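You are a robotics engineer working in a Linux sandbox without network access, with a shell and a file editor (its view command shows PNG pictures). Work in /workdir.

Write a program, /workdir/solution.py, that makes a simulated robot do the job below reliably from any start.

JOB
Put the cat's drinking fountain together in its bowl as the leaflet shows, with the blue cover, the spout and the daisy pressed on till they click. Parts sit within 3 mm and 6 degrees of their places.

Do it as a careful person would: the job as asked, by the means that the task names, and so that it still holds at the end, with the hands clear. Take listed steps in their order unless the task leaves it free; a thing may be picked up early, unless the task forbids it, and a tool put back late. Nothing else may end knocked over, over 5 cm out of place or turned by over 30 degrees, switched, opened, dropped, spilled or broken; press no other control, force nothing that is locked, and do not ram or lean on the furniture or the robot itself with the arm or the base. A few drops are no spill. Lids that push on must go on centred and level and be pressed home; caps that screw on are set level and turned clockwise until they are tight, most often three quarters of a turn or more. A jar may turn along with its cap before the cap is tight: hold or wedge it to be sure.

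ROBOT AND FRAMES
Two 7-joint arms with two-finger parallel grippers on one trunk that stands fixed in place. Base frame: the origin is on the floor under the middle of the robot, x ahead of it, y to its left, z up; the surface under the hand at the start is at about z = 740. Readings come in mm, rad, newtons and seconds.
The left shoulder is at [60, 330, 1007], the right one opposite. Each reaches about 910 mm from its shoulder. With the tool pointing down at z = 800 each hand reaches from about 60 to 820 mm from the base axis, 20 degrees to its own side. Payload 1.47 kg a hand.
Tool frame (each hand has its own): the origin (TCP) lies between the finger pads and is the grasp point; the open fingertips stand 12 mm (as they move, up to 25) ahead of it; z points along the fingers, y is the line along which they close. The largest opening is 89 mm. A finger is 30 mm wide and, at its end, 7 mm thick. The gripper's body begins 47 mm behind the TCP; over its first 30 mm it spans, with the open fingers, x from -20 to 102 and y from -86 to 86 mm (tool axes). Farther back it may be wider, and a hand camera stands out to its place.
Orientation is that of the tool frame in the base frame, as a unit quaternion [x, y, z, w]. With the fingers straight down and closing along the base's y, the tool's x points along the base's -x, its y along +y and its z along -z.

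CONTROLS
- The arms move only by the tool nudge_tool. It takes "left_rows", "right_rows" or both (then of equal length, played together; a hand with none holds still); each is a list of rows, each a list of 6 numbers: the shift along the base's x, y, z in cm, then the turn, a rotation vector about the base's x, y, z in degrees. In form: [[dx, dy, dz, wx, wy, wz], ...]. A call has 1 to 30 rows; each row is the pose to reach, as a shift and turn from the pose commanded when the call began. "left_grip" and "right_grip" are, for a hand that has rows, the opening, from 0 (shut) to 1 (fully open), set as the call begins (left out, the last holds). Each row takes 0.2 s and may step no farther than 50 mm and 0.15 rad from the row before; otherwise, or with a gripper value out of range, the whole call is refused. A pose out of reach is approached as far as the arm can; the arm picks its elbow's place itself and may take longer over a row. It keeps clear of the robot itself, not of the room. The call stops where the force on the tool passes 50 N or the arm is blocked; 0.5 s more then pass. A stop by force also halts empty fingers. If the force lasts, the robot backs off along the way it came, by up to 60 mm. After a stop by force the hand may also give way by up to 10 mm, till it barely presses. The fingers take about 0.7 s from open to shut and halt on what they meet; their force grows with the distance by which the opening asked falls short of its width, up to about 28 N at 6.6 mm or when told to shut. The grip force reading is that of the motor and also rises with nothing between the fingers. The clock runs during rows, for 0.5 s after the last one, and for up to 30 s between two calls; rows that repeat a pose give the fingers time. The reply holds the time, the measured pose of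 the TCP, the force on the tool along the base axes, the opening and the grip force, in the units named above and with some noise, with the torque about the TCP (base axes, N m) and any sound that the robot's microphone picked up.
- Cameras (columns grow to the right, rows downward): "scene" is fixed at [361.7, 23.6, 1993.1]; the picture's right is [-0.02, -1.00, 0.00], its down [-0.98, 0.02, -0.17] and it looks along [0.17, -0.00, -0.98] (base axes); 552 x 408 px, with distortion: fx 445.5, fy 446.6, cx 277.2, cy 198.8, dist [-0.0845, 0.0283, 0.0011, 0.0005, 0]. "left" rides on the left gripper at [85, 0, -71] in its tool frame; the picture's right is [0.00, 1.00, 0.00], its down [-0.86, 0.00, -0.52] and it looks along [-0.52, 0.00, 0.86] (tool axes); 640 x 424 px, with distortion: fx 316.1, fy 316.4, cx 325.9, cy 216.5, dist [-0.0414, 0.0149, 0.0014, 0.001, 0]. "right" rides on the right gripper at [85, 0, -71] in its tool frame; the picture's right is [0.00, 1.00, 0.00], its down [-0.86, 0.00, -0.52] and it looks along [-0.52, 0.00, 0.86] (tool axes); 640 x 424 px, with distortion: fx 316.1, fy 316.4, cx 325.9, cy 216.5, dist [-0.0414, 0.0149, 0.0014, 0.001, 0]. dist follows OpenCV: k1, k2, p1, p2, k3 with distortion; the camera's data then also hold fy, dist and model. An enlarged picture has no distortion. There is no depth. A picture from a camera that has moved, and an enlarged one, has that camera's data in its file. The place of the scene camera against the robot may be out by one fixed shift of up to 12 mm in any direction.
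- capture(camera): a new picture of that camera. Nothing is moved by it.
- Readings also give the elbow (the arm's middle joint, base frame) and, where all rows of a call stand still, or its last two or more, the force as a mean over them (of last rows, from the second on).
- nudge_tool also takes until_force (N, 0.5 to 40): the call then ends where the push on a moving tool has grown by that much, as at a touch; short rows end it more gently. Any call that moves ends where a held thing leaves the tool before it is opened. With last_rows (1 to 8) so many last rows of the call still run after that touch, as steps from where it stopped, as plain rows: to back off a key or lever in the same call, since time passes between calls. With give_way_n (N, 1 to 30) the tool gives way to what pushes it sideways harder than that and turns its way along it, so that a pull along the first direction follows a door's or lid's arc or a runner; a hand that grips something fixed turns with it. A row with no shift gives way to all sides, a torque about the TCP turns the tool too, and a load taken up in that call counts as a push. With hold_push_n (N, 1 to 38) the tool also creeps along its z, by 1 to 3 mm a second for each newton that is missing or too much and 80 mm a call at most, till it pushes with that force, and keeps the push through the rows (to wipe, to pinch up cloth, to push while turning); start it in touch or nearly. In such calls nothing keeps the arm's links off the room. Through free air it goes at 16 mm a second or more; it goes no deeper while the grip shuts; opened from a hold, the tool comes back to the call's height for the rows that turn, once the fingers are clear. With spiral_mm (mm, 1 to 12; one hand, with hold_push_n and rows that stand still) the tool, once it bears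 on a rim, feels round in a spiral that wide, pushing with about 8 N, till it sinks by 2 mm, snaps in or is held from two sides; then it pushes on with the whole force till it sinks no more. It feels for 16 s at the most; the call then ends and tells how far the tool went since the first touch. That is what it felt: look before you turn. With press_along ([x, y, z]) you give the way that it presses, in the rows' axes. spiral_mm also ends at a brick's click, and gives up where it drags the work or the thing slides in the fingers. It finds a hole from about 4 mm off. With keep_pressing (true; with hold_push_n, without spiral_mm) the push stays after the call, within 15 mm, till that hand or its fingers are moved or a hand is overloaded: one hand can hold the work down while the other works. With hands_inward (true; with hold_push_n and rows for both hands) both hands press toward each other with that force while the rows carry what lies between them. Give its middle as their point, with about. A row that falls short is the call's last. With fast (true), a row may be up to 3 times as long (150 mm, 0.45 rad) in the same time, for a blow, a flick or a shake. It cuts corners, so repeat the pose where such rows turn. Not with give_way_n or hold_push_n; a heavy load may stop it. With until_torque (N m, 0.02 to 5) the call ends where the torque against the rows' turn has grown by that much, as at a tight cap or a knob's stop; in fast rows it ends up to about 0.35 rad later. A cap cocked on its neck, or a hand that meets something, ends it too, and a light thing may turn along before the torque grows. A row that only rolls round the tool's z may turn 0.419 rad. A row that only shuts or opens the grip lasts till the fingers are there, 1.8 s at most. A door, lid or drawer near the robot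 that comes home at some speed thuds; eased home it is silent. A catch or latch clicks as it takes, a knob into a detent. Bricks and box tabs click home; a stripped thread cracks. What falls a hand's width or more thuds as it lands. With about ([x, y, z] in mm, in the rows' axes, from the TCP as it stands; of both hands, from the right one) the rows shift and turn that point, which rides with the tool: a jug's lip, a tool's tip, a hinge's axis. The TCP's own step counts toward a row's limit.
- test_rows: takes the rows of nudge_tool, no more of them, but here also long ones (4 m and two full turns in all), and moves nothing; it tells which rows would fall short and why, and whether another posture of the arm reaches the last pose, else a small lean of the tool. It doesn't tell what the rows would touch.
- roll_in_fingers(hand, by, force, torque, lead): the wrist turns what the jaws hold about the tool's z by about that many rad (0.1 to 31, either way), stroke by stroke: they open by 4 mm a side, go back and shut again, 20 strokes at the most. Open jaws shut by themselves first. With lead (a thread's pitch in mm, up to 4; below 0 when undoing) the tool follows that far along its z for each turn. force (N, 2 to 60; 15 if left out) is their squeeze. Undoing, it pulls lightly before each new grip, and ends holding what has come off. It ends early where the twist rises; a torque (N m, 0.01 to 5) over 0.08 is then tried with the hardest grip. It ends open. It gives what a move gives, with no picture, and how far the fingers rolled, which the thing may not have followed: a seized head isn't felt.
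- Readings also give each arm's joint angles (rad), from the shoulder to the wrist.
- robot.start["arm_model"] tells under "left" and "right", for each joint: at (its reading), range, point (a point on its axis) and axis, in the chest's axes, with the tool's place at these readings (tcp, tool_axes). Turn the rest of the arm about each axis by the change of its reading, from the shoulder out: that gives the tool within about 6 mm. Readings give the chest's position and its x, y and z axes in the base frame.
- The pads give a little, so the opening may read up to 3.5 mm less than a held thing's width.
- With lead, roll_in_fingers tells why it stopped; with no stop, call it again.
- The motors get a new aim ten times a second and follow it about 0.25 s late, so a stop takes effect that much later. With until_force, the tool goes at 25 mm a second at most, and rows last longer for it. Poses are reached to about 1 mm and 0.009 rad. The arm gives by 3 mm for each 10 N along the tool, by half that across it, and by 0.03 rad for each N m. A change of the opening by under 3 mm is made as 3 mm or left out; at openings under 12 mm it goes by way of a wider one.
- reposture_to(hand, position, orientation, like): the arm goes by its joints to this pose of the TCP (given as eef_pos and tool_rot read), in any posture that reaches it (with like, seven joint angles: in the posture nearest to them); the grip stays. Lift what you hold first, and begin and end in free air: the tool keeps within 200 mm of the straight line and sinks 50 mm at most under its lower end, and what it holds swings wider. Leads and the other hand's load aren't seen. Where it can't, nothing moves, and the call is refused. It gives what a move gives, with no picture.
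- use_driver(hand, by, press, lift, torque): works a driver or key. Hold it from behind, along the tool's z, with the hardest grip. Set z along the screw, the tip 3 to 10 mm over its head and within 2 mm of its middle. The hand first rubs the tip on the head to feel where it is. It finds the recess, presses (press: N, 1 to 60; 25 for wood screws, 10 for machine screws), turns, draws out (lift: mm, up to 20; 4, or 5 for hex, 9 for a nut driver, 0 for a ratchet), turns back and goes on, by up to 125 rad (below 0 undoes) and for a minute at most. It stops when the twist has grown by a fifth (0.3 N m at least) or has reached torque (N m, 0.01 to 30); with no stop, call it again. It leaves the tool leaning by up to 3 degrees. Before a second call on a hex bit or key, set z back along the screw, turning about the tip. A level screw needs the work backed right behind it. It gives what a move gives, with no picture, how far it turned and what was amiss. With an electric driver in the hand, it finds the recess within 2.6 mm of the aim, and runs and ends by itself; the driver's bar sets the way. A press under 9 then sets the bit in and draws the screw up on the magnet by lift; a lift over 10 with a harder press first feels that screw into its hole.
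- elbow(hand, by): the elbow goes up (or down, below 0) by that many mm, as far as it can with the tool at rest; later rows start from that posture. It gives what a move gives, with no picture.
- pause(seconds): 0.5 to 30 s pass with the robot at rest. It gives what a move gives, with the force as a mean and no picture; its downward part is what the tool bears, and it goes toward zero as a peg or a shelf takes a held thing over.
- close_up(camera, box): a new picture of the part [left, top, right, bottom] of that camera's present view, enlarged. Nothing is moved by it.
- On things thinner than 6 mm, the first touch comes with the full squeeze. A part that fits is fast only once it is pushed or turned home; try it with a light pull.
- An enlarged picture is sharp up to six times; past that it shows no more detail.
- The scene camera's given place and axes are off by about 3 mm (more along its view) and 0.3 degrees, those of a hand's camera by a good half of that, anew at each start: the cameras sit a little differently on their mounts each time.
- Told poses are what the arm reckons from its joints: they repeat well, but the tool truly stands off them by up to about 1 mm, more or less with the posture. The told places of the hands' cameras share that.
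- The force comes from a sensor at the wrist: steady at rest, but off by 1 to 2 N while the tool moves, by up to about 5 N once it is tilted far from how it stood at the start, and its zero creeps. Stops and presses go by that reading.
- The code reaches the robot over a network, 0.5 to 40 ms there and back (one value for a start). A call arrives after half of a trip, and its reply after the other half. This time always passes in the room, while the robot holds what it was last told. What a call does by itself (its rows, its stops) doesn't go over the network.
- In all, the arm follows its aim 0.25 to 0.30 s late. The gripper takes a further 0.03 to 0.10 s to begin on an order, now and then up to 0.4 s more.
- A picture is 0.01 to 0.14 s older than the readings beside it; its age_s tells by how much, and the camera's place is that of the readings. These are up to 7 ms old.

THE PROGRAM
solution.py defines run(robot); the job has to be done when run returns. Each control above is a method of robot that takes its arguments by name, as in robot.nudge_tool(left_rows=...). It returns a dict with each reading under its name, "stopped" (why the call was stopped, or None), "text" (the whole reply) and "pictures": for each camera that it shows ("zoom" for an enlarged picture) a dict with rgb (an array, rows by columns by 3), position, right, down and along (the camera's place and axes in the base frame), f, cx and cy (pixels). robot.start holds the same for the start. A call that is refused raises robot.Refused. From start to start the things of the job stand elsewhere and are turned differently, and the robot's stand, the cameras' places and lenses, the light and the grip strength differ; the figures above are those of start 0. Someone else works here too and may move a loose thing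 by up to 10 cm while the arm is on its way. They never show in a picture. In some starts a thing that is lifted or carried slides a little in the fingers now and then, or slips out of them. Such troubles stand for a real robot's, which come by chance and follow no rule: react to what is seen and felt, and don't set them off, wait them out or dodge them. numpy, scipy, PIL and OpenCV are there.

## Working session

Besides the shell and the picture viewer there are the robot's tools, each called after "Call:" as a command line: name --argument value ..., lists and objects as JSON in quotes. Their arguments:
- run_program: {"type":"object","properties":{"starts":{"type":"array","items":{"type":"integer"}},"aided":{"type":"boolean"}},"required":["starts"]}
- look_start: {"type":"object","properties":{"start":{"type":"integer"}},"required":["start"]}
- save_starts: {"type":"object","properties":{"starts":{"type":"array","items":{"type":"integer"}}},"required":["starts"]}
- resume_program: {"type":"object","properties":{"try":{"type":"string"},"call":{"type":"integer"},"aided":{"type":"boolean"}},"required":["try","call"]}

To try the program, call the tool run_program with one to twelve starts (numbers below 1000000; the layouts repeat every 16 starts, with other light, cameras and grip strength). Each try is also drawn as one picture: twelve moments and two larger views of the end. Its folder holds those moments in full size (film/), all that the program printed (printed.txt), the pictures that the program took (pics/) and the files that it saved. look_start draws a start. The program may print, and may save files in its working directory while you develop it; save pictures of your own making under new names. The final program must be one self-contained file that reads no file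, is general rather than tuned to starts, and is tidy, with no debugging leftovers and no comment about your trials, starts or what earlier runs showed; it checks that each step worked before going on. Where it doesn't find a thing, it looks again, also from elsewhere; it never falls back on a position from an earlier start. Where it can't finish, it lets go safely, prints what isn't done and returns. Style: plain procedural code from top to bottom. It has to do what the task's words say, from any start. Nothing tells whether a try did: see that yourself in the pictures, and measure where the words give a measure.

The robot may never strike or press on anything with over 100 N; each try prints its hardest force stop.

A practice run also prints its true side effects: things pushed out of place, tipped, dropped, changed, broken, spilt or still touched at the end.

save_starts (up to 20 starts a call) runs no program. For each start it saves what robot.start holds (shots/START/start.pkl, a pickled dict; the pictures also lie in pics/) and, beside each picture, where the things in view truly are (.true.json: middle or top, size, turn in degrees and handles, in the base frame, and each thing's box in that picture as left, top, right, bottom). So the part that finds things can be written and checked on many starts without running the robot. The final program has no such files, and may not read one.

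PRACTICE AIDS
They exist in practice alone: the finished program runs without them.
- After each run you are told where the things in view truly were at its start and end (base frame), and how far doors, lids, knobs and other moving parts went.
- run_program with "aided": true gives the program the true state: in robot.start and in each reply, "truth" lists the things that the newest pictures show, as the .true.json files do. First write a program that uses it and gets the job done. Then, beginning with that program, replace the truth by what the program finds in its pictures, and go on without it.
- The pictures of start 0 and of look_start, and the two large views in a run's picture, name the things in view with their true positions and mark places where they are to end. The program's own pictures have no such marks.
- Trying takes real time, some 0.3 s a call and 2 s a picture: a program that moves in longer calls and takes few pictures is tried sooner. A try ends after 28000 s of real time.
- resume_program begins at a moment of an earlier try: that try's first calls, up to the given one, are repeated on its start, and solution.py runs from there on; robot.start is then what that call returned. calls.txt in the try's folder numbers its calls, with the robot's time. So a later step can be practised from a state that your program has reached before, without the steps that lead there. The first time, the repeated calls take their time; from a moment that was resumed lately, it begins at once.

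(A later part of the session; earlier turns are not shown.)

View /tmp/m.png

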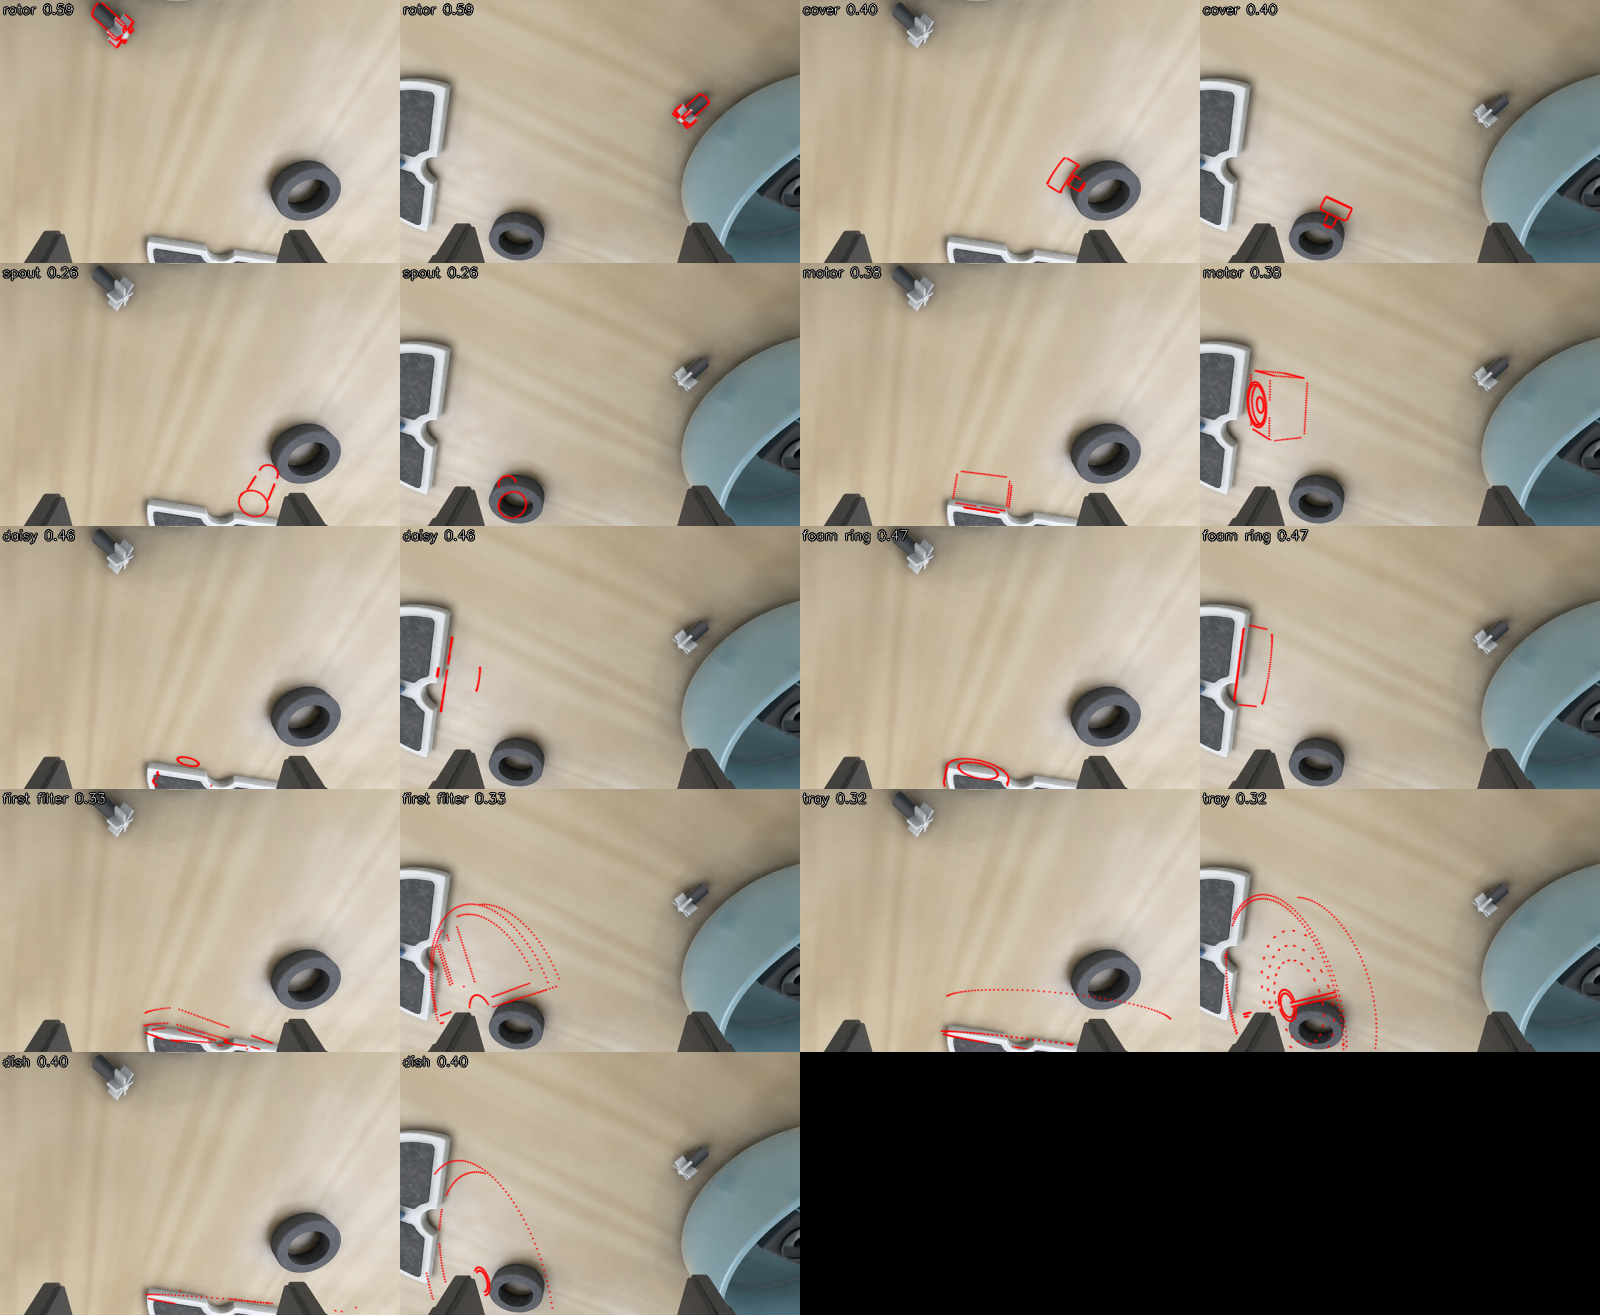

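```bash
cd /workdir && wc -l src/*.py && ls runs | tail -20 && cat dev/build.sh && cat dev/tail.py
```

```text
  209 src/a_geometry.py
  172 src/b_models.py
  214 src/c_vision.py
  138 src/d_spot.py
  258 src/e_motion.py
  197 src/f_plan.py
  488 src/g_job.py
 1676 total
023_start13
023_start15
023_start3
023_start6
023_start8
023_start9
024_start1
024_start2
024_start4
024_start8
025_start0
025_start3
025_start6
026_start0
026_start3
026_start6
027_start3
028_start1
028_start6
028_start9
cd /workdir; cat src/[a-z]_*.py > solution.py; [ "$1" = final ] || cat dev/tail.py >> solution.py; python3 -m py_compile solution.py && wc -l solution.py


# ---- development hooks
import time as _time, pickle as _pickle, os as _os, traceback as _tb
np.set_printoptions(precision=1,suppress=True,linewidth=200)
_LOG=open('log.txt','w'); _S=dict(n=0,job=None,truth=[],t0=_time.time())
_os.makedirs('ov',exist_ok=True)
_NAMES={'bowl':'fountain bowl','dish':'drinking dish','tray':'filter tray','first filter':'carbon filter','second filter':'carbon filter','daisy':'plastic daisy','foam ring':'foam ring','motor':'cordless pump motor','cover':'rotor cover','spout':'riser spout','rotor':'pump rotor'}
def _log(*a):
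    j=_S['job']; _LOG.write(('%5.0f '%j.reading['t'] if j else '')+' '.join(str(x) for x in a)+'\n'); _LOG.flush()
_print=print
def print(*a): _log('PRINT',*a); _print(*a)
def _wrap(name,after=None,before=None):
    f=globals()[name]
    def g(*a,**k):
        if a and isinstance(a[0],SimpleNamespace): _S['job']=a[0]
        if before: before(*a,**k)
        t=_time.time(); r=f(*a,**k); _S['dt']=_time.time()-t
        if after: after(r,*a,**k)
        return r
    globals()[name]=g
def _pose(P): return f'{P[:3,3]} yaw {bearing(P[:,0]):.1f} lean {lean(P):.1f}' if P is not None else 'None'
def _tool(j,T,h=None): return f'{T[:3,3]} beta {wrist(h or j.hand,T):.0f} tilt {length(tilt_of(T)):.0f} far {stretch(h or j.hand,T):.0f}'
def _true(name,P):
    ts=[t for t in _S['truth'] if t['name']==_NAMES[name]]
    if not ts or P is None: return ''
    m=apply(P,MODELS[name]['middle']); t=min(ts,key=lambda t:length(m-t['centre']))
    return f"| true d {m[:2]-t['centre'][:2]} z {t['foot_top_z'][0]} yaw {t['yaw']} tilt {t['tilt']}"
def _note(j,r):
    ex=[l for l in r['text'].split('\n') if l and not l.startswith(('stopped in row','t:','left_','right_','chest','left joints','right joints','truth'))]
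    if ex or r['stopped'] or _S.get('v'): _log('   reply',r[j.hand+'_eef_pos'],'F',r[j.hand+'_force'],'gap',r[j.hand+'_finger_gap'],str(r['stopped']).replace('the force on the tool changed by as much as was asked','touch')[31:75],str(ex)[:250])
_wrap('note',before=_note)
_fit=fit
def _draw(picture,model,P,q):
    _S['n']+=1; im=np.uint8(255*(np.clip(picture['rgb'][:,:,::-1],0,255)/255.)**0.7).copy(); pts,_=outline(picture,model,P)
    for u in project(picture,pts): cv2.circle(im,(int(u[0]*16),int(u[1]*16)),14,(0,0,255),-1,cv2.LINE_AA,4)
    cv2.putText(im,f"{_S['n']} {q:.2f}",(4,30),0,1,(0,255,0),2); cv2.imwrite(f"ov/{_S['n']:03d}.jpg",im); _S['fit']=_S.get('fit','')+f"#{_S['n']} q {q:.2f} n {len(pts)} "
def fit(pictures,model,*a,**k):
    P,q=_fit(pictures,model,*a,**k)
    if 'seen' not in pictures[0] and len(pictures)==1: _draw(pictures[0],model,P,q)
    return P,q
def _slim(p): return dict(rgb=np.uint8(p['rgb']),f=p['f'],cx=p['middle'][0],cy=p['middle'][1],pose=p['pose'],others=p['others'])
def _fallen(r,pictures,model,place,things):
    name=[n for n in MODELS if MODELS[n] is model][0]
    _pickle.dump(dict(pics=[_slim(p) for p in pictures],name=name,place=place,things=things,truth=_S['truth']),open(f"fallen{_S['n']+1:03d}.pkl",'wb'))
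    for p in pictures: _draw(p,model,*r)
    _log('  fallen %.0fs'%_S['dt'],name,'round',place,_fits(),_pose(r[0]),_true(name,r[0]))
_wrap('locate_fallen',_fallen)
def _fits(): return _S.pop('fit','')
def enlarged(job,camera,pose,points,_f=enlarged):
    rb=job.robot
    def close_up(**k):
        r=rb.close_up(**k); _S['truth']=r.get('truth') or []; return r
    job.robot=SimpleNamespace(close_up=close_up)
    try: return _f(job,camera,pose,points)
    finally: job.robot=rb
_wrap('calibrate',lambda r,j,h:_log('calibrate',h,j.mounts[h][:3,3],_fits()))
_wrap('survey',lambda r,j,*a:_log('survey %.0fs'%_S['dt'],' '.join(f"{n[:4]}{middle_of(MODELS[n],P)[:2].round()}{round(lean(P)) or ''}" for n,P in sorted(j.poses.items(),key=lambda t:list(MODELS).index(t[0])) if n not in j.placed)))
_wrap('measure',lambda r,j,n,*a,**k:_log('  measure',n,_fits(),_pose(r),'moved',(r-j.poses[n])[:3,3] if r is not None else '',_true(n,r)))
_wrap('measure_held',lambda r,j:_log('  held',_fits(),'moved',(j.held.pose-_S['hp'])[:3,3],turn_between(_S['hp'],j.held.pose),'gap',read(j,'finger_gap'),_true(j.held.name,tool_pose(j)@j.held.pose)),lambda j:_S.update(hp=j.held.pose.copy()))
_wrap('plan_for',lambda r,j,n:_log(' plan %.1fs'%_S['dt'],n,r.hand,'STAGE%.0f'%lean(r.goal) if r.aside else 'final','grip',([g['pose'] is r.grip['pose'] for g in MODELS[n]['grips']]+[True]).index(True),'w',r.grip['width'],r.grip['open'],_tool(j,r.tool,r.hand),'->',r.goal[:3,3].round()))
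_wrap('ease_in',lambda r,j,g:_log('  eased',r,'%.1f'%height_over(j,g)))
_wrap('take',lambda r,j,n:_log(' took',n,'gap',read(j,'finger_gap'),'in hand',j.held.pose[:3,3]))
_wrap('lower',lambda r,j,g,b:_log('  lowered to %.1f'%r,'off',(tool_pose(j)@j.held.pose-g)[:2,3],'F',read(j,'force')))
_wrap('press',lambda r,j,*a:(_S.update(v=0),_log(' pressed',j.clicks)),lambda j,T,c:(_S.update(v=1),_log(' press',_tool(j,T))))
def _state(j,n):
    _log('PART',n,'call',_S['calls'],'real %.0f'%(_time.time()-_S['t0']))
    _pickle.dump({k:v for k,v in vars(j).items() if k not in ('robot','reading','lenses')},open(f"state{_S['calls']}.pkl",'wb'))
_wrap('fit_part',None,_state)
class _Count:
    def __init__(s,r): s._r=r; s.start=r.start; s.Refused=r.Refused
    def __getattr__(s,n):
        def f(**k):
            _S['calls']+=1; return getattr(s._r,n)(**k)
        return f
_S['calls']=0
_RESUME=None
_new=new_job; _ready=get_ready
def get_ready(job,hand):
    if not _RESUME: _ready(job,hand)
def new_job(robot):
    if not _RESUME: return _new(robot)
    import base64,zlib
    d=_pickle.loads(zlib.decompress(base64.b64decode(_RESUME[1])))
    if d['held']: d['held'].model=MODELS[d['held'].name]
    lenses={c:robot.capture(camera=c)['pictures'][c] for c in ('scene','left','right')}
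    job=SimpleNamespace(robot=robot,reading=robot.pause(seconds=0.5),lenses=lenses,**d); _S['calls']+=_RESUME[0]
    return job
_wrap('park',lambda r,j:_log('  parked',j.reading['left_joint angles'],j.reading['right_joint angles']) if _S.get('v') else None)
_run=run
def run(robot):
    try: _run(_Count(robot))
    except Exception:
        _log(_tb.format_exc()); raise
    finally:
        j=_S['job']; _log('END',j.placed,j.clicks,_fits())
        T=robot.capture(camera='scene').get('truth') or []
        for t in T: _log('  true',t['name'],t['centre'],t['yaw'],t['tilt'],t['foot_top_z'])
```

```bash
cd /workdir && cat src/a_geometry.py src/b_models.py
```

```text
"""Put the cat's drinking fountain together in its bowl, as the leaflet shows.

The scene camera finds the parts. A hand camera then measures each part on the
table, in the fingers and in its place by fitting a model of it to the edges in
the picture. Lengths are in mm and angles in degrees; a pose is a 4 x 4 matrix.
"""
import functools
import re
from types import SimpleNamespace

import cv2
import numpy as np
from scipy.spatial.transform import Rotation

X, Y, Z = np.eye(3)


# ---------------------------------------------------------------- poses

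def frame(position=(0, 0, 0), turn=(0, 0, 0)):
    """The pose with this position and this rotation vector."""
    pose = np.eye(4)
    pose[:3, :3] = Rotation.from_rotvec(np.radians(turn)).as_matrix()
    pose[:3, 3] = position
    return pose


def inverse(pose):
    return np.linalg.inv(pose)


def apply(pose, points):
    return np.asarray(points, float) @ pose[:3, :3].T + pose[:3, 3]


def shifted(pose, shift):
    return frame(shift) @ pose


def turned(pose, turn, about=None):
    """The pose turned by a rotation vector about a point, by default its origin."""
    about = pose[:3, 3] if about is None else about
    return frame(about, turn) @ frame(-about) @ pose


def turn_between(start, end):
    return np.degrees(Rotation.from_matrix(end[:3, :3] @ start[:3, :3].T).as_rotvec())


def length(vectors):
    return np.linalg.norm(vectors, axis=-1)


def unit(vectors):
    return vectors / np.maximum(length(vectors), 1e-9)[..., None]


def heading(angle):
    return np.array([np.cos(np.radians(angle)), np.sin(np.radians(angle)), 0.0])


def bearing(vector):
    return np.degrees(np.arctan2(vector[..., 1], vector[..., 0]))


def wrap(angle, period=360):
    return (angle + period / 2) % period - period / 2


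def upright_turn(axis):
    """The least rotation vector that brings the vertical onto this axis."""
    across = np.cross(Z, axis)
    return unit(across) * np.degrees(np.arctan2(length(across), axis[2]))


def lean(pose):
    """How far the pose's z axis is from pointing up."""
    return np.degrees(np.arccos(np.clip(pose[..., 2, 2], -1, 1)))


def first(option):
    return option[0]


def grid(one, other, reach, step):
    """Shifts along two axes, up to reach either way."""
    count = int(round(reach / step))
    a, b = np.mgrid[-count:count + 1, -count:count + 1].reshape(2, -1) * float(step)
    return a[:, None] * one + b[:, None] * other


# ---------------------------------------------------------------- shapes
# A solid is a box cut to a ring round the z axis, [x0, x1, y0, y1, z0, z1, r0, r1],
# turned by a yaw and with a colour. An edge point is [place, direction, radius]:
# with a radius it is the middle of a rounded edge, which is seen by its outline.

WOOD, DARK, LIGHT, BLUE, YELLOW = range(5)
FAR = 1e4


def tube(colour, r0, r1, z0, z1, x0=-FAR, y0=-FAR, yaw=0):
    return [max(x0, -r1), r1, max(y0, -r1), r1, z0, z1, r0, r1, yaw, colour]


def box(colour, x0, x1, y0, y1, z0, z1, yaw=0):
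    return [x0, x1, y0, y1, z0, z1, 0, FAR, yaw, colour]


def edge(points, directions, radius):
    points, directions = np.broadcast_arrays(points, directions)
    return np.vstack([np.c_[points, directions, np.full(len(points), r)]
                      for r in {radius, -radius}])


def line(start, end, radius=0, step=1.0):
    start, end = np.array(start, float), np.array(end, float)
    count = max(2, int(length(end - start) / step))
    share = (np.arange(count)[:, None] + 0.5) / count
    return edge(start + share * (end - start), unit(end - start), radius)


def circle(r, z, radius=0, arc=(0, 360), x=0, stretch=1):
    count = max(4, int((arc[1] - arc[0]) * np.sqrt(r + radius) / 18))
    angle = np.radians(arc[0] + (arc[1] - arc[0]) * (np.arange(count) + 0.5) / count)
    cos, sin, zero = np.cos(angle), np.sin(angle), np.zeros(count)
    return edge(np.c_[x + stretch * r * cos, r * sin, zero + z],
                unit(np.c_[-stretch * sin, cos, zero]), radius)


def wall(r, z0, z1):
    return line((0, 0, z0), (0, 0, z1), r)


def copies(edges, count, start=0):
    """The edges repeated evenly round the z axis."""
    edges = np.vstack(edges)
    turns = [frame(turn=Z * (start + 360 * k / count)) for k in range(count)]
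    return np.vstack([np.c_[apply(t, edges[:, :3]), apply(t, edges[:, 3:6]), edges[:, 6]]
                      for t in turns])


def mirrored(edges):
    """The edges and their mirror image in the x-z plane."""
    edges = np.vstack(edges)
    return np.vstack([edges, edges * [1, -1, 1, 1, -1, 1, 1]])


def shape(solids, edges, **facts):
    """A model, with the middle of its edges, their reach from it, and their radius and height."""
    edges = np.vstack(edges)
    middle = (edges[:, :3].min(0) + edges[:, :3].max(0)) / 2
    radius = np.max(length(edges[:, :2] - middle[:2]) + edges[:, 6])
    return dict(solids=np.array(solids, float), edges=edges, middle=middle,
                size=np.max(length(edges[:, :3] - middle) + edges[:, 6]),
                radius=radius, wide=radius > 50, height=edges[:, 2].max(), **facts)


def middle_of(model, pose):
    return apply(pose, model["middle"])


def edge_points(model, pose):
    return apply(pose, model["edges"][:, :3])


def in_solids(solids, points):
    """The coordinates of points in each solid's own frame, as solids by points."""
    cos, sin = np.cos(np.radians(solids[:, 8:9])), np.sin(np.radians(solids[:, 8:9]))
    x, y, z = points.T
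    return x * cos + y * sin, y * cos - x * sin, z + 0 * cos


def clearance(model, pose, points):
    """How far each point is from the model; below zero inside it."""
    solids = model["solids"]
    x, y, z = in_solids(solids, apply(inverse(pose), points))
    x0, x1, y0, y1, z0, z1, r0, r1 = solids[:, :8].T[:, :, None]
    r = np.hypot(x, y)
    hole = np.where(r0 > 0, r0 - r, -FAR)
    return np.max([x0 - x, x - x1, y0 - y, y - y1, z0 - z, z - z1, r - r1, hole], 0).min(0)


def first_hits(model, pose, eye, points, grow=0.0):
    """For each solid and point, the share of the way from the eye where the solid is met."""
    solids, back = model["solids"], inverse(pose)
    origin = in_solids(solids, apply(back, [eye]))
    way = [p - o + 1e-7 for p, o in zip(in_solids(solids, apply(back, points)), origin)]
    enter, leave = 0.0, np.inf
    for k in range(3):
        a = (solids[:, 2 * k, None] - grow - origin[k]) / way[k]
        b = (solids[:, 2 * k + 1, None] + grow - origin[k]) / way[k]
        enter, leave = np.maximum(enter, np.minimum(a, b)), np.minimum(leave, np.maximum(a, b))
    square = way[0] ** 2 + way[1] ** 2
    nearest = -(origin[0] * way[0] + origin[1] * way[1]) / square
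    miss = (origin[0] + nearest * way[0]) ** 2 + (origin[1] + nearest * way[1]) ** 2
    bore = np.where(solids[:, 6:7] > 0, np.maximum(solids[:, 6:7] - grow, 0), 0)
    outer = np.sqrt(np.maximum((solids[:, 7:8] + grow) ** 2 - miss, 0) / square)
    inner = np.sqrt(np.maximum(bore ** 2 - miss, 0) / square)
    enter, leave = np.maximum(enter, nearest - outer), np.minimum(leave, nearest + outer)
    enter = np.where(np.abs(enter - nearest) < inner, nearest + inner, enter)
    return np.where(enter < leave, enter, np.inf)


def unhidden(eye, points, things, grow):
    """Which points the eye sees past all things, each a model and its pose."""
    free = np.ones(len(points), bool)
    for model, pose in things:
        free &= first_hits(model, pose, eye, points, grow).min(0) >= 1
    return free


# ---------------------------------------------------------------- the gripper

DOWN = frame(turn=180 * Y)
FULLY_OPEN = 88.8


def tip(gap):
    """How far the fingertips stand ahead of the TCP at this opening."""
    return np.sqrt(55.2 ** 2 - (gap - 18.2) ** 2 / 4) - 29.9


def pair(x, y0, y1, z0, z1):
    return [box(DARK, -x, x, y0, y1, z0, z1), box(DARK, -x, x, -y1, -y0, z0, z1)]


def fingers(gap):
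    """Both fingers with their links, in the tool frame."""
    y, z = 0.506 * gap, tip(gap)
    solids = (pair(13, y, y + 7, z - 41, z) + pair(16, y, y + 7, z - 41, z - 2)
              + pair(8, y, y + 14, z - 41, z - 11) + pair(17, y, y + 26, z - 60, z - 36))
    return shape(solids, [mirrored([
        line((12.8, y + 2.5, z - 3.2), (12.8, y + 6.3, z - 3.2), 3.2, 0.3),
        line((16, y + 7.05, z - 3), (16, y + 7.05, z - 19), 0, 0.7),
        line((7.8, y + 14.15, z - 13), (7.8, y + 14.15, z - 23), 0, 0.7),
        line((7.8, y + 10, z - 11.1), (7.8, y + 13, z - 11.1), 0, 0.3),
        line((-11, y, z - 0.9), (11, y, z - 0.9)),
        line((-14.85, y, z - 5), (-14.85, y, z - 30)),
        line((14.85, y, z - 5), (14.85, y, z - 30))])])


@functools.cache
def hand_points(gap, spacing=7):
    """Points on the skin of the whole gripper, its camera included; closest on the fingers."""
    knuckle = 54 + 0.37 * gap
    solids = [*fingers(gap)["solids"], *pair(17, knuckle - 22, knuckle, -70, -36),
              box(DARK, -21, 30, -52, 52, -79, -47), box(DARK, -40, 40, -52, 52, -190, -79),
              box(DARK, -57, -32, -17, 17, -119, -83), box(DARK, 74, 106, -14, 14, -98, -66),
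              box(DARK, 40, 86, -10, 10, -125, -92)]
    points = []
    for solid in solids:
        ends = np.reshape(solid[:6], (3, 2))
        step = spacing if ends[2, 1] > -30 else spacing + 6
        axes = [np.linspace(low, high, int((high - low) / step) + 2) for low, high in ends]
        block = np.stack(np.meshgrid(*axes), -1).reshape(-1, 3)
        points.append(block[np.isclose(block[:, :, None], ends).any((1, 2))])
    return np.vstack(points)


# ---------------------------------------------------------------- the parts
# Each stands on the origin of its frame and looks the same again after a turn by its
# period. Seat is its height over the table when it is in place, entry how far over the
# seat it first meets the other parts, and slack how far over the seat it may be let go.
# Tipped lists its other ways of resting: the lean, the spin and the origin's height.

def grip(point, yaw, width, depth, ask=0, spare=8, roll=0, cost=0):
    """A hold on this point, that deep in the fingers, which close along y turned by yaw."""
    return dict(pose=frame(point, yaw * Z) @ frame(turn=roll * X) @ DOWN,
                width=width, depth=depth, ask=ask, open=round(width + 2 * spare), cost=cost)


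BOWL = shape(
    [tube(BLUE, 87.2, 91.8, 60, 89), tube(BLUE, 76, 90, 0, 60), tube(BLUE, 0, 80, 0, 8),
     *[box(BLUE, 26.2, 28.9, -23.9, 23.9, 8, 15.4, yaw) for yaw in (0, 180)]],
    [circle(89.5, 88.1, 2.4),
     copies([line((26.2, -21, 15.5), (26.2, 21, 15.5), 0, 2),
             line((28.9, -24, 15.5), (28.9, 24, 15.5), 0, 2),
             mirrored([line((12.2, 21.15, 15.5), (26, 21.15, 15.5)),
                       line((12.2, 23.9, 15.5), (29, 23.9, 15.5)),
                       line((12.2, 21.15, 15.5), (12.2, 23.9, 15.5))])], 2)],
    period=180)

MOTOR = shape(
    [box(DARK, -24.6, 24.6, -17.3, 17.3, 2, 28.5), box(DARK, -22.3, 22.3, -19.6, 19.6, 2, 28.5),
     box(DARK, -22.3, 22.3, -17.3, 17.3, 0, 29.8), tube(DARK, 15.65, 17.6, 29, 33)],
    [copies([*[line((-22, 17.2, z), (22, 17.2, z), 2.65, 2) for z in (3, 27.5)],
             *[line((22.25, -17, z), (22.25, 17, z), 2.65, 2) for z in (3, 27.5)],
             *[line((22.25, y, 3), (22.25, y, 27), 2.65, 2) for y in (-17.2, 17.2)]], 2),
     circle(17.6, 33), circle(15.65, 33), circle(15.65, 30.1), circle(6.2, 30.1)],
    period=180, seat=8, entry=8, slack=3, on=["bowl"],
    tipped=[(90, 0, 24.9), (90, 90, 19.9), (180, 0, 33)],
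    grips=[grip((0, 0, 22), 90, 50, 9), grip((0, 0, 22), 0, 40, 9, cost=1)])

ROTOR = shape(
    [tube(DARK, 0, 5.45, 0, 16), tube(LIGHT, 0, 2.7, 16, 26),
     *[box(LIGHT, -10, 10, -1, 1, 16, 23.9, yaw) for yaw in (0, 60, 120)]],
    [wall(5.45, 1, 15), circle(5.45, 0.1),
     copies([mirrored([line((3.5, 1, 23.9), (9.5, 1, 23.9), 0, 0.8),
                       line((10, 1, 17), (10, 1, 23.4), 0, 1.2)]),
             line((10, -0.5, 23.9), (10, 0.5, 23.9))], 6)],
    period=60, seat=22, entry=19, slack=9.5, drop=7, on=["motor"], tight=True, spins=True,
    tipped=[(77, 30, 5.3), (162, 30, 25.6)],
    grips=[grip((0, 0, 21), 0, 18.3, 7), grip((0, 0, 20), 90, 20, 6, cost=4)],
    spare_grips=[grip((0, 0, 8), yaw, 10.9, 6, cost=4) for yaw in (0, 30)])

COVER = shape(
    [tube(BLUE, 0, 15, 0, 13.5), tube(BLUE, 0, 13.5, 0, 15), tube(BLUE, 0, 5, 15, 26),
     tube(BLUE, 0, 4, 15, 27)],
    [circle(15, 0), wall(15, 1, 13), circle(15, 13.5), circle(5.1, 15.1), wall(5, 16, 25),
     circle(5, 26), circle(4, 27), circle(2.95, 27)],
    period=0, seat=38, entry=10, slack=2.4, on=["motor"], press=(15, 14), tight=True,
    tipped=[(90, 0, 15), (129, 0, 20.1)],
    grips=[grip((0, 0, 10.5), 0, 29.6, 4.5)])

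FOAM = shape(
    [tube(DARK, 18.6, 29, 2, 16), tube(DARK, 18.6, 27, 0, 17.9)],
    [circle(27.1, 2, 1.95), wall(29.05, 3, 15), circle(27.1, 16, 1.95), circle(18.6, 17.9),
     circle(18.6, 0)],
    period=0, seat=38, entry=15, slack=2, on=["motor", "cover"], soft=True,
    tipped=[(90, 0, 29)],
    grips=[grip((0, 0, 11), 0, 58, 6, ask=53)])

SPOUT = shape(
    [tube(LIGHT, 0, 9.55, 0, 5), tube(LIGHT, 0, 8.05, 0, 67.8), tube(LIGHT, 0, 6, 60, 76.8),
     tube(LIGHT, 0, 5, 60, 77.8)],
    [circle(9.55, 0), wall(9.55, 1, 5), line((0, 0, 10), (0, 0, 66), 8.05, 1.5), circle(8.05, 67.8),
     wall(6, 69, 76), circle(5.05, 77.8), circle(3.9, 77.8)],
    period=0, seat=53, entry=12, slack=4, on=["cover"], press=(78, 0), tight=True,
    tipped=[(91.4, 0, 9.6)],
    grips=[grip((0, 0, 56), 0, 16.1, 9)])

TRAY = shape(
    [tube(LIGHT, 83, 85.6, 0, 26), tube(LIGHT, 10, 83, 0, 3), tube(LIGHT, 10, 13, 0, 11.8),
     *[box(LIGHT, -1.5, 1.5, 12, 83, 0, 16.6, yaw) for yaw in (0, 180)]],
    [circle(85.7, 26), circle(83, 26), circle(85.4, 0), circle(13.05, 11.8), circle(10, 11.8),
     copies([line((x, 15, 16.6), (x, 80, 16.6)) for x in (-1.5, 1.5)], 2),
     copies([line((30, y, 3.2), (66, y, 3.2), 0, 12) for y in (-0.7, 0.7)], 24, 7.5)],
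    period=180, seat=60, entry=71, slack=2.5, on=["spout", "bowl"],
    grips=[grip((0, 33, 12), 90, 2.8, 6, spare=6)]
    + [grip(84.3 * heading(yaw) + 19 * Z, yaw + side, 2.6, 8, spare=6, cost=3)
       for yaw in range(-60, 61, 30) for side in (-90, 90)])

FILTER = shape(
    [tube(LIGHT, 15.6, 81.1, 0, 9.2, 3.2), box(BLUE, 25, 60, -2, 2, 9, 23.3),
     tube(DARK, 23, 74.4, 9, 10.7, 10, 8.9), tube(DARK, 23, 74.4, 9, 10.7, 8.9, 10, -90)],
    [mirrored([circle(81.15, 9.2, 0, (0, 86)), circle(81.15, 0, 0, (0, 86)),
               *[line((3.2, 18, z), (3.2, 78, z), 0, 3) for z in (0, 9.2)],
               circle(15.6, 9.2, 0, (0, 70)), circle(74.45, 10.7, 0, (10, 78)),
               line((9.95, 24, 10.7), (9.95, 68, 10.7), 0, 2),
               line((24, 8.9, 10.7), (68, 8.9, 10.7), 0, 2),
               line((27, 2.05, 23.2), (58, 2.05, 23.2), 0, 2)])],
    period=360, seat=63, entry=23, slack=4, on=["tray"],
    grips=[grip((42, 0, 18.5), yaw, 4.4, 6, spare=6, cost=yaw / 100) for yaw in (0, 180)])

DISH = shape(
    [tube(LIGHT, 9, 90, 0, 2.5), tube(LIGHT, 9, 11.9, 0, 5.7), tube(LIGHT, 90.5, 92, 2, 8),
     tube(LIGHT, 93.5, 95, 8, 13), tube(LIGHT, 94.7, 96.2, 13, 15.8)],
    [circle(96.2, 15.85), circle(88.3, 2.5), circle(11.9, 5.7), circle(9, 5.7)],
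    period=0, seat=90, entry=41, slack=4, on=["spout"],
    grips=[grip((92.8, 0, 10), 90 * side, 4, 6, spare=4.5, roll=22 * side) for side in (-1, 1)])

DAISY = shape(
    [tube(DARK, 0, 10, 0, 13), tube(LIGHT, 10, 16, 13, 17.3), tube(LIGHT, 16, 24, 17, 21.5),
     *[box(LIGHT, 20, 27.5, -6, 6, 20, 21.8, yaw) for yaw in range(30, 360, 60)],
     tube(YELLOW, 0, 9.6, 13, 22), tube(YELLOW, 0, 7.5, 13, 25.8)],
    [copies([circle(9.6, 22, 0, (-85, 85), 21.8, 0.77)], 6, 30), circle(10.1, 17.4),
     circle(3, 21, 6.8), circle(10, 0)],
    period=60, seat=121, entry=10, slack=4, on=["spout"], press=(27.5, 0), tight=True, soft=True,
    tipped=[(47.5, 0, 7.4), (80, 0, 23.7), (166, 0, 27.7)],
    grips=[grip((0, 0, 20.5), yaw, 55, 9, ask=47, cost=0.5 * (yaw == 0)) for yaw in (0, 30)])

MODELS = {"bowl": BOWL, "motor": MOTOR, "rotor": ROTOR, "cover": COVER, "foam ring": FOAM,
          "spout": SPOUT, "tray": TRAY, "first filter": FILTER, "second filter": FILTER,
          "dish": DISH, "daisy": DAISY}
TABLE = 740.0


def rests(model):
    """The poses in which the part can rest on the table, upright first."""
    return [frame((TABLE + height) * Z, angle * Y) @ frame(turn=spin * Z)
            for angle, spin, height in [(0, 0, 0)] + model.get("tipped", [])]
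```

```bash
cd /workdir && cat src/c_vision.py
```

```text
# ---------------------------------------------------------------- measuring in pictures

def camera_pose(data):
    pose = frame(data["position"])
    pose[:3, :3] = Rotation.from_matrix(
        np.array([data["right"], data["down"], data["along"]]).T).as_matrix()
    return pose


def contrast(slope, level):
    """Edge strength from 0 to 1, for a slope in grey values per pixel at this brightness."""
    square = (slope / (0.9 + 0.012 * level)) ** 2
    return square / (square + 1)


def as_picture(data, pose, others=()):
    """A picture from this pose, with the things that may hide what is looked for.

    Its field holds each edge as a vector at twice its angle.
    """
    rgb = np.float32(data["rgb"])
    smooth = cv2.GaussianBlur(rgb, (0, 0), 1.5)
    dx, dy = (cv2.Sobel(smooth, -1, 1 - k, k, scale=0.125) for k in (0, 1))
    double = np.dstack([(dx * dx - dy * dy).mean(2), (2 * dx * dy).mean(2)])
    field = unit(double) * contrast(np.sqrt(length(double)), smooth.mean(2))[..., None]
    return dict(rgb=rgb, smooth=cv2.GaussianBlur(rgb, (0, 0), 1.0), fields={0: np.float32(field)},
                pose=pose, f=data["f"], middle=np.array([data["cx"], data["cy"]]), others=others)


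def project(picture, points):
    seen = (points - picture["pose"][:3, 3]) @ picture["pose"][:3, :3]
    return seen[..., :2] / np.maximum(seen[..., 2:], 1) * picture["f"] + picture["middle"]


def pixels_per_mm(picture, point):
    return picture["f"] / max((point - picture["pose"][:3, 3]) @ picture["pose"][:3, 2], 30)


def within(picture, pixels, border=0):
    size = np.array(picture["rgb"].shape[1::-1])
    return np.all((pixels >= border) & (pixels <= size - 1 - border), -1)


def sample(image, pixels):
    """The image's values at pixels given as rows by columns by two."""
    return cv2.remap(image, np.float32(pixels), None, cv2.INTER_LINEAR,
                     borderMode=cv2.BORDER_REPLICATE)


def outline(picture, model, pose):
    """The points of the model's edges that the camera sees, and the way across each."""
    eye, edges = picture["pose"][:3, 3], model["edges"]
    points, along, radius = apply(pose, edges[:, :3]), edges[:, 3:6] @ pose[:3, :3].T, edges[:, 6:]
    side = np.cross(along, eye - points)
    share = np.clip(radius / np.maximum(length(side), 1e-6)[:, None], -1, 1)
    side = unit(side)
    points = points + radius * (side * np.sqrt(1 - share ** 2) + np.cross(side, along) * share)
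    pixels = project(picture, points)
    ahead = project(picture, points + along) - pixels
    keep = (within(picture, pixels, 4) & (np.abs(share[:, 0]) < 1)
            & (length(ahead) > 0.3 * pixels_per_mm(picture, pose[:3, 3]))
            & unhidden(eye, points, [(model, pose)], -0.2)
            & unhidden(eye, points, picture["others"], 1.2))
    return points[keep], unit(ahead[keep])[:, ::-1] * [1, -1]


def agreement(picture, model, pose, shifts, step):
    """For each shift of the pose, how well the model's edges agree with the picture's."""
    points, across = outline(picture, model, pose)
    if len(points) < 15:
        return np.zeros(len(shifts))
    if step not in picture["fields"]:
        blur = max(0.7, 0.5 * step * pixels_per_mm(picture, pose[:3, 3]))
        field = cv2.GaussianBlur(picture["fields"][0], (0, 0), blur)
        picture["fields"][step] = field * float(max(1, 0.5 * blur))
    some = np.linspace(0, len(points) - 1, min(len(points), 300 if len(shifts) < 900 else 120))
    a, b = across[some.astype(int)].T
    pixels = project(picture, points[some.astype(int)] + shifts[:, None])
    agree = (sample(picture["fields"][step], pixels) * np.c_[a * a - b * b, 2 * a * b]).sum(-1)
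    return (np.minimum(agree, 1) * within(picture, pixels)).mean(1)


def best_shift(pictures, model, pose, shifts, step):
    """The best agreement with the pictures among these shifts, and the pose shifted so."""
    scores = np.mean([agreement(picture, model, pose, shifts, step) for picture in pictures], 0)
    return scores.max(), shifted(pose, shifts[scores.argmax()]) if scores.max() > 0 else pose


def search_edges(pictures, model, poses, shifts, step):
    """Of these poses, each with all shifts, the one that agrees best with the pictures."""
    return max((best_shift(pictures, model, pose, shifts, step) for pose in poses), key=first)[1]


def nearest_edges(picture, pixels, across, reach):
    """How many pixels across from each of these an edge lies, and how clear it is."""
    steps = np.arange(-int(reach) - 3, int(reach) + 4)
    rays = pixels[:, None] + steps[:, None] * across[:, None]
    along = across[:, None, ::-1] * [1, -1]
    profile = np.mean([sample(picture["smooth"], rays + k * along) for k in (-2, 0, 2)], 0)
    slope = length(profile[:, 2:] - profile[:, :-2]) / (2 * np.sqrt(3))
    before, here, after = slope[:, :-2], slope[:, 1:-1], slope[:, 2:]
    clear = contrast(here, profile[:, 2:-2].mean(2)) * (here >= before) * (here > after)
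    best = (clear * here ** 0.3 * np.exp(-(steps[2:-2] / reach) ** 2)).argmax(1)
    pick = np.arange(len(best)), best
    between = (after - before)[pick] / np.maximum(2 * (2 * here - before - after)[pick], 1e-6)
    return steps[2:-2][best] + np.clip(between, -0.5, 0.5), clear[pick]


def misfits(picture, model, pose, axes, about, window):
    """A row for each visible edge point: how far off the picture's edge lies, how clear that
    is, and how shifts along the axes, turns about them and a change of size move the point."""
    points, across = outline(picture, model, pose)
    if not len(points):
        return np.zeros((0, 9))
    pixels = project(picture, points)
    moves = [*axes.T, *[np.cross(np.radians(axis), points - about) for axis in axes.T],
             (points - middle_of(model, pose)) / model["size"]]
    effects = [((project(picture, points + move / 10) - pixels) * across).sum(1) * 10
               for move in moves]
    return np.array([*nearest_edges(picture, pixels, across, window), *effects]).T


def fit(pictures, model, pose, doubt, expected=None, axes=np.eye(3), pivot=None, reach=1.5):
    """Move the pose till the model's edges lie on those in the pictures.

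    Doubt tells how far it may be from the expected pose, along these axes and about them
    at the pivot. Blur may make the thing look a little larger or smaller than it is.
    Returns the pose and the share of the visible edges that were found.
    """
    expected = pose if expected is None else expected
    pivot = model["middle"] if pivot is None else pivot
    stiffness, share = np.diag(1 / np.square([*doubt, 0.2])), 0.0
    for narrowing in (1, 0.7, 0.5, 0.35, 0.25, 0.25):
        scale, about = pixels_per_mm(pictures[0], middle_of(model, pose)), apply(pose, pivot)
        window, noise = max(2.5, reach * narrowing * scale), 0.3 + 0.08 * scale
        rows = np.vstack([misfits(one, model, pose, axes, about, window) for one in pictures])
        if len(rows) < 15:
            return pose, 0.0
        offsets, clear, effect, change = rows[:, 0], rows[:, 1], rows[:, 2:], np.zeros(7)
        strayed = np.r_[(about - apply(expected, pivot)) @ axes,
                        turn_between(expected, pose) @ axes, 0]
        for softness in (1, 0.6, 0.4, 0.3):
            misfit = (offsets - effect @ change) / max(noise, softness * window)
            weight = clear / (1 + misfit ** 2) ** 2 * min(1, 40 / len(rows)) / noise ** 2
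            change = np.linalg.solve(effect.T * weight @ effect + stiffness,
                                     effect.T * weight @ offsets - stiffness @ strayed)
        pose = shifted(turned(pose, axes @ change[3:6], about), axes @ change[:3])
        share = np.mean((clear > 0.5) & (np.abs(offsets - effect @ change) < 0.8 + 0.2 * scale))
    return pose, share


def turns_of(model, pose, step, span=180):
    """The pose turned about the vertical in steps, as far as that makes a difference."""
    period = model["period"] if abs(pose[2, 2]) > 0.99 else 360
    count = int(min(span, period / 2) / step)
    middle = middle_of(model, pose)
    return [turned(pose, k * step * Z, middle) for k in sorted(range(-count, count + 1), key=abs)]


def locate(pictures, model, pose, reach, span=0, tilt=0.1):
    """Find a resting thing up to reach from this pose, and turned by up to span."""
    while reach > 1:
        step = max(0.5, reach / 8)
        turn = min(10, 80 * step / model["radius"])
        pose = search_edges(pictures, model, turns_of(model, pose, turn, span),
                            grid(X, Y, reach, step), step)
        reach, span = 1.5 * step, min(span, turn)
    yaw = 3 if model["period"] or lean(pose) > 10 else 0.01
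    return fit(pictures, model, pose, [2, 2, 0.3 + 0.3 * tilt, tilt, tilt, yaw], reach=1)


def fallen_poses(model, turn):
    """The thing turned every way that it may come to lie, in steps of this angle."""
    return [frame(turn=angle * heading(towards)) @ frame(turn=spin * Z) @ frame(-model["middle"])
            for angle in np.arange(0, 45 if model["wide"] else 185, turn)
            for towards in np.arange(0, 360, turn / max(np.sin(np.radians(angle)), 0.01))
            for spin in np.arange(0, model["period"] or 1, turn)]


def new_edges(picture):
    """The picture without the edges of the things that are known."""
    known = np.zeros(picture["rgb"].shape[:2], np.uint8)
    for model, pose in picture["others"]:
        known[tuple(np.int32(project(picture, outline(picture, model, pose)[0]) + 0.5).T[::-1])] = 1
    unknown = cv2.dilate(known, np.ones((5, 5))) == 0
    return dict(picture, fields={0: picture["fields"][0] * unknown[..., None]}, others=())


def locate_fallen(pictures, model, place, things):
    """Find a thing that lies anyhow near this place, on the table or on these things.

    Returns the pose and how well its edges agree with those that nothing else explains.
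    """
    floor, sky = grid(X, Y, 200, 2) + [*place[:2], TABLE], place + 1e5 * Z
    hits = np.min([first_hits(*thing, sky, floor).min(0) for thing in things], 0, initial=1)
    tops = np.float32(sky[2] + hits * (TABLE - sky[2])).reshape(201, 201).T
    step, edges = np.clip(model["size"] / 10, 2.5, 5), model["edges"][::5]
    plain, shifts, rough = [new_edges(one) for one in pictures], grid(X, Y, 85, step), []
    for pose in fallen_poses(model, np.degrees(2.4 * step / model["size"])):
        points = apply(pose, edges[:, :3]) - np.abs(edges[:, 6:]) * Z
        cells = (points[:, :2] + shifts[:, None, :2]) / 2 + 100
        for support in [tops, cv2.erode(tops, np.ones((9, 9)))] if model["wide"] else [tops]:
            shifts[:, 2] = (sample(support, cells) - points[:, 2]).max(1) - place[2]
            rough.append(best_shift(plain, model, shifted(pose, place), shifts, step))
    nearby = np.vstack([grid(X, Y, step, step / 2) + k * step * Z for k in range(-3, 4)])
    fine = []
    for _, pose in sorted(rough, key=first)[-40:]:
        pose = search_edges(plain, model, [pose], nearby, step / 2)
        for reach in (1.5 * step, step, 1.5):
            pose = fit(pictures, model, pose, [3, 3, 3, 8, 8, 8], reach=reach)[0]
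        fine.append(best_shift(plain, model, pose, np.zeros((1, 3)), 0.5))
    return max(fine, key=first)[::-1]
```

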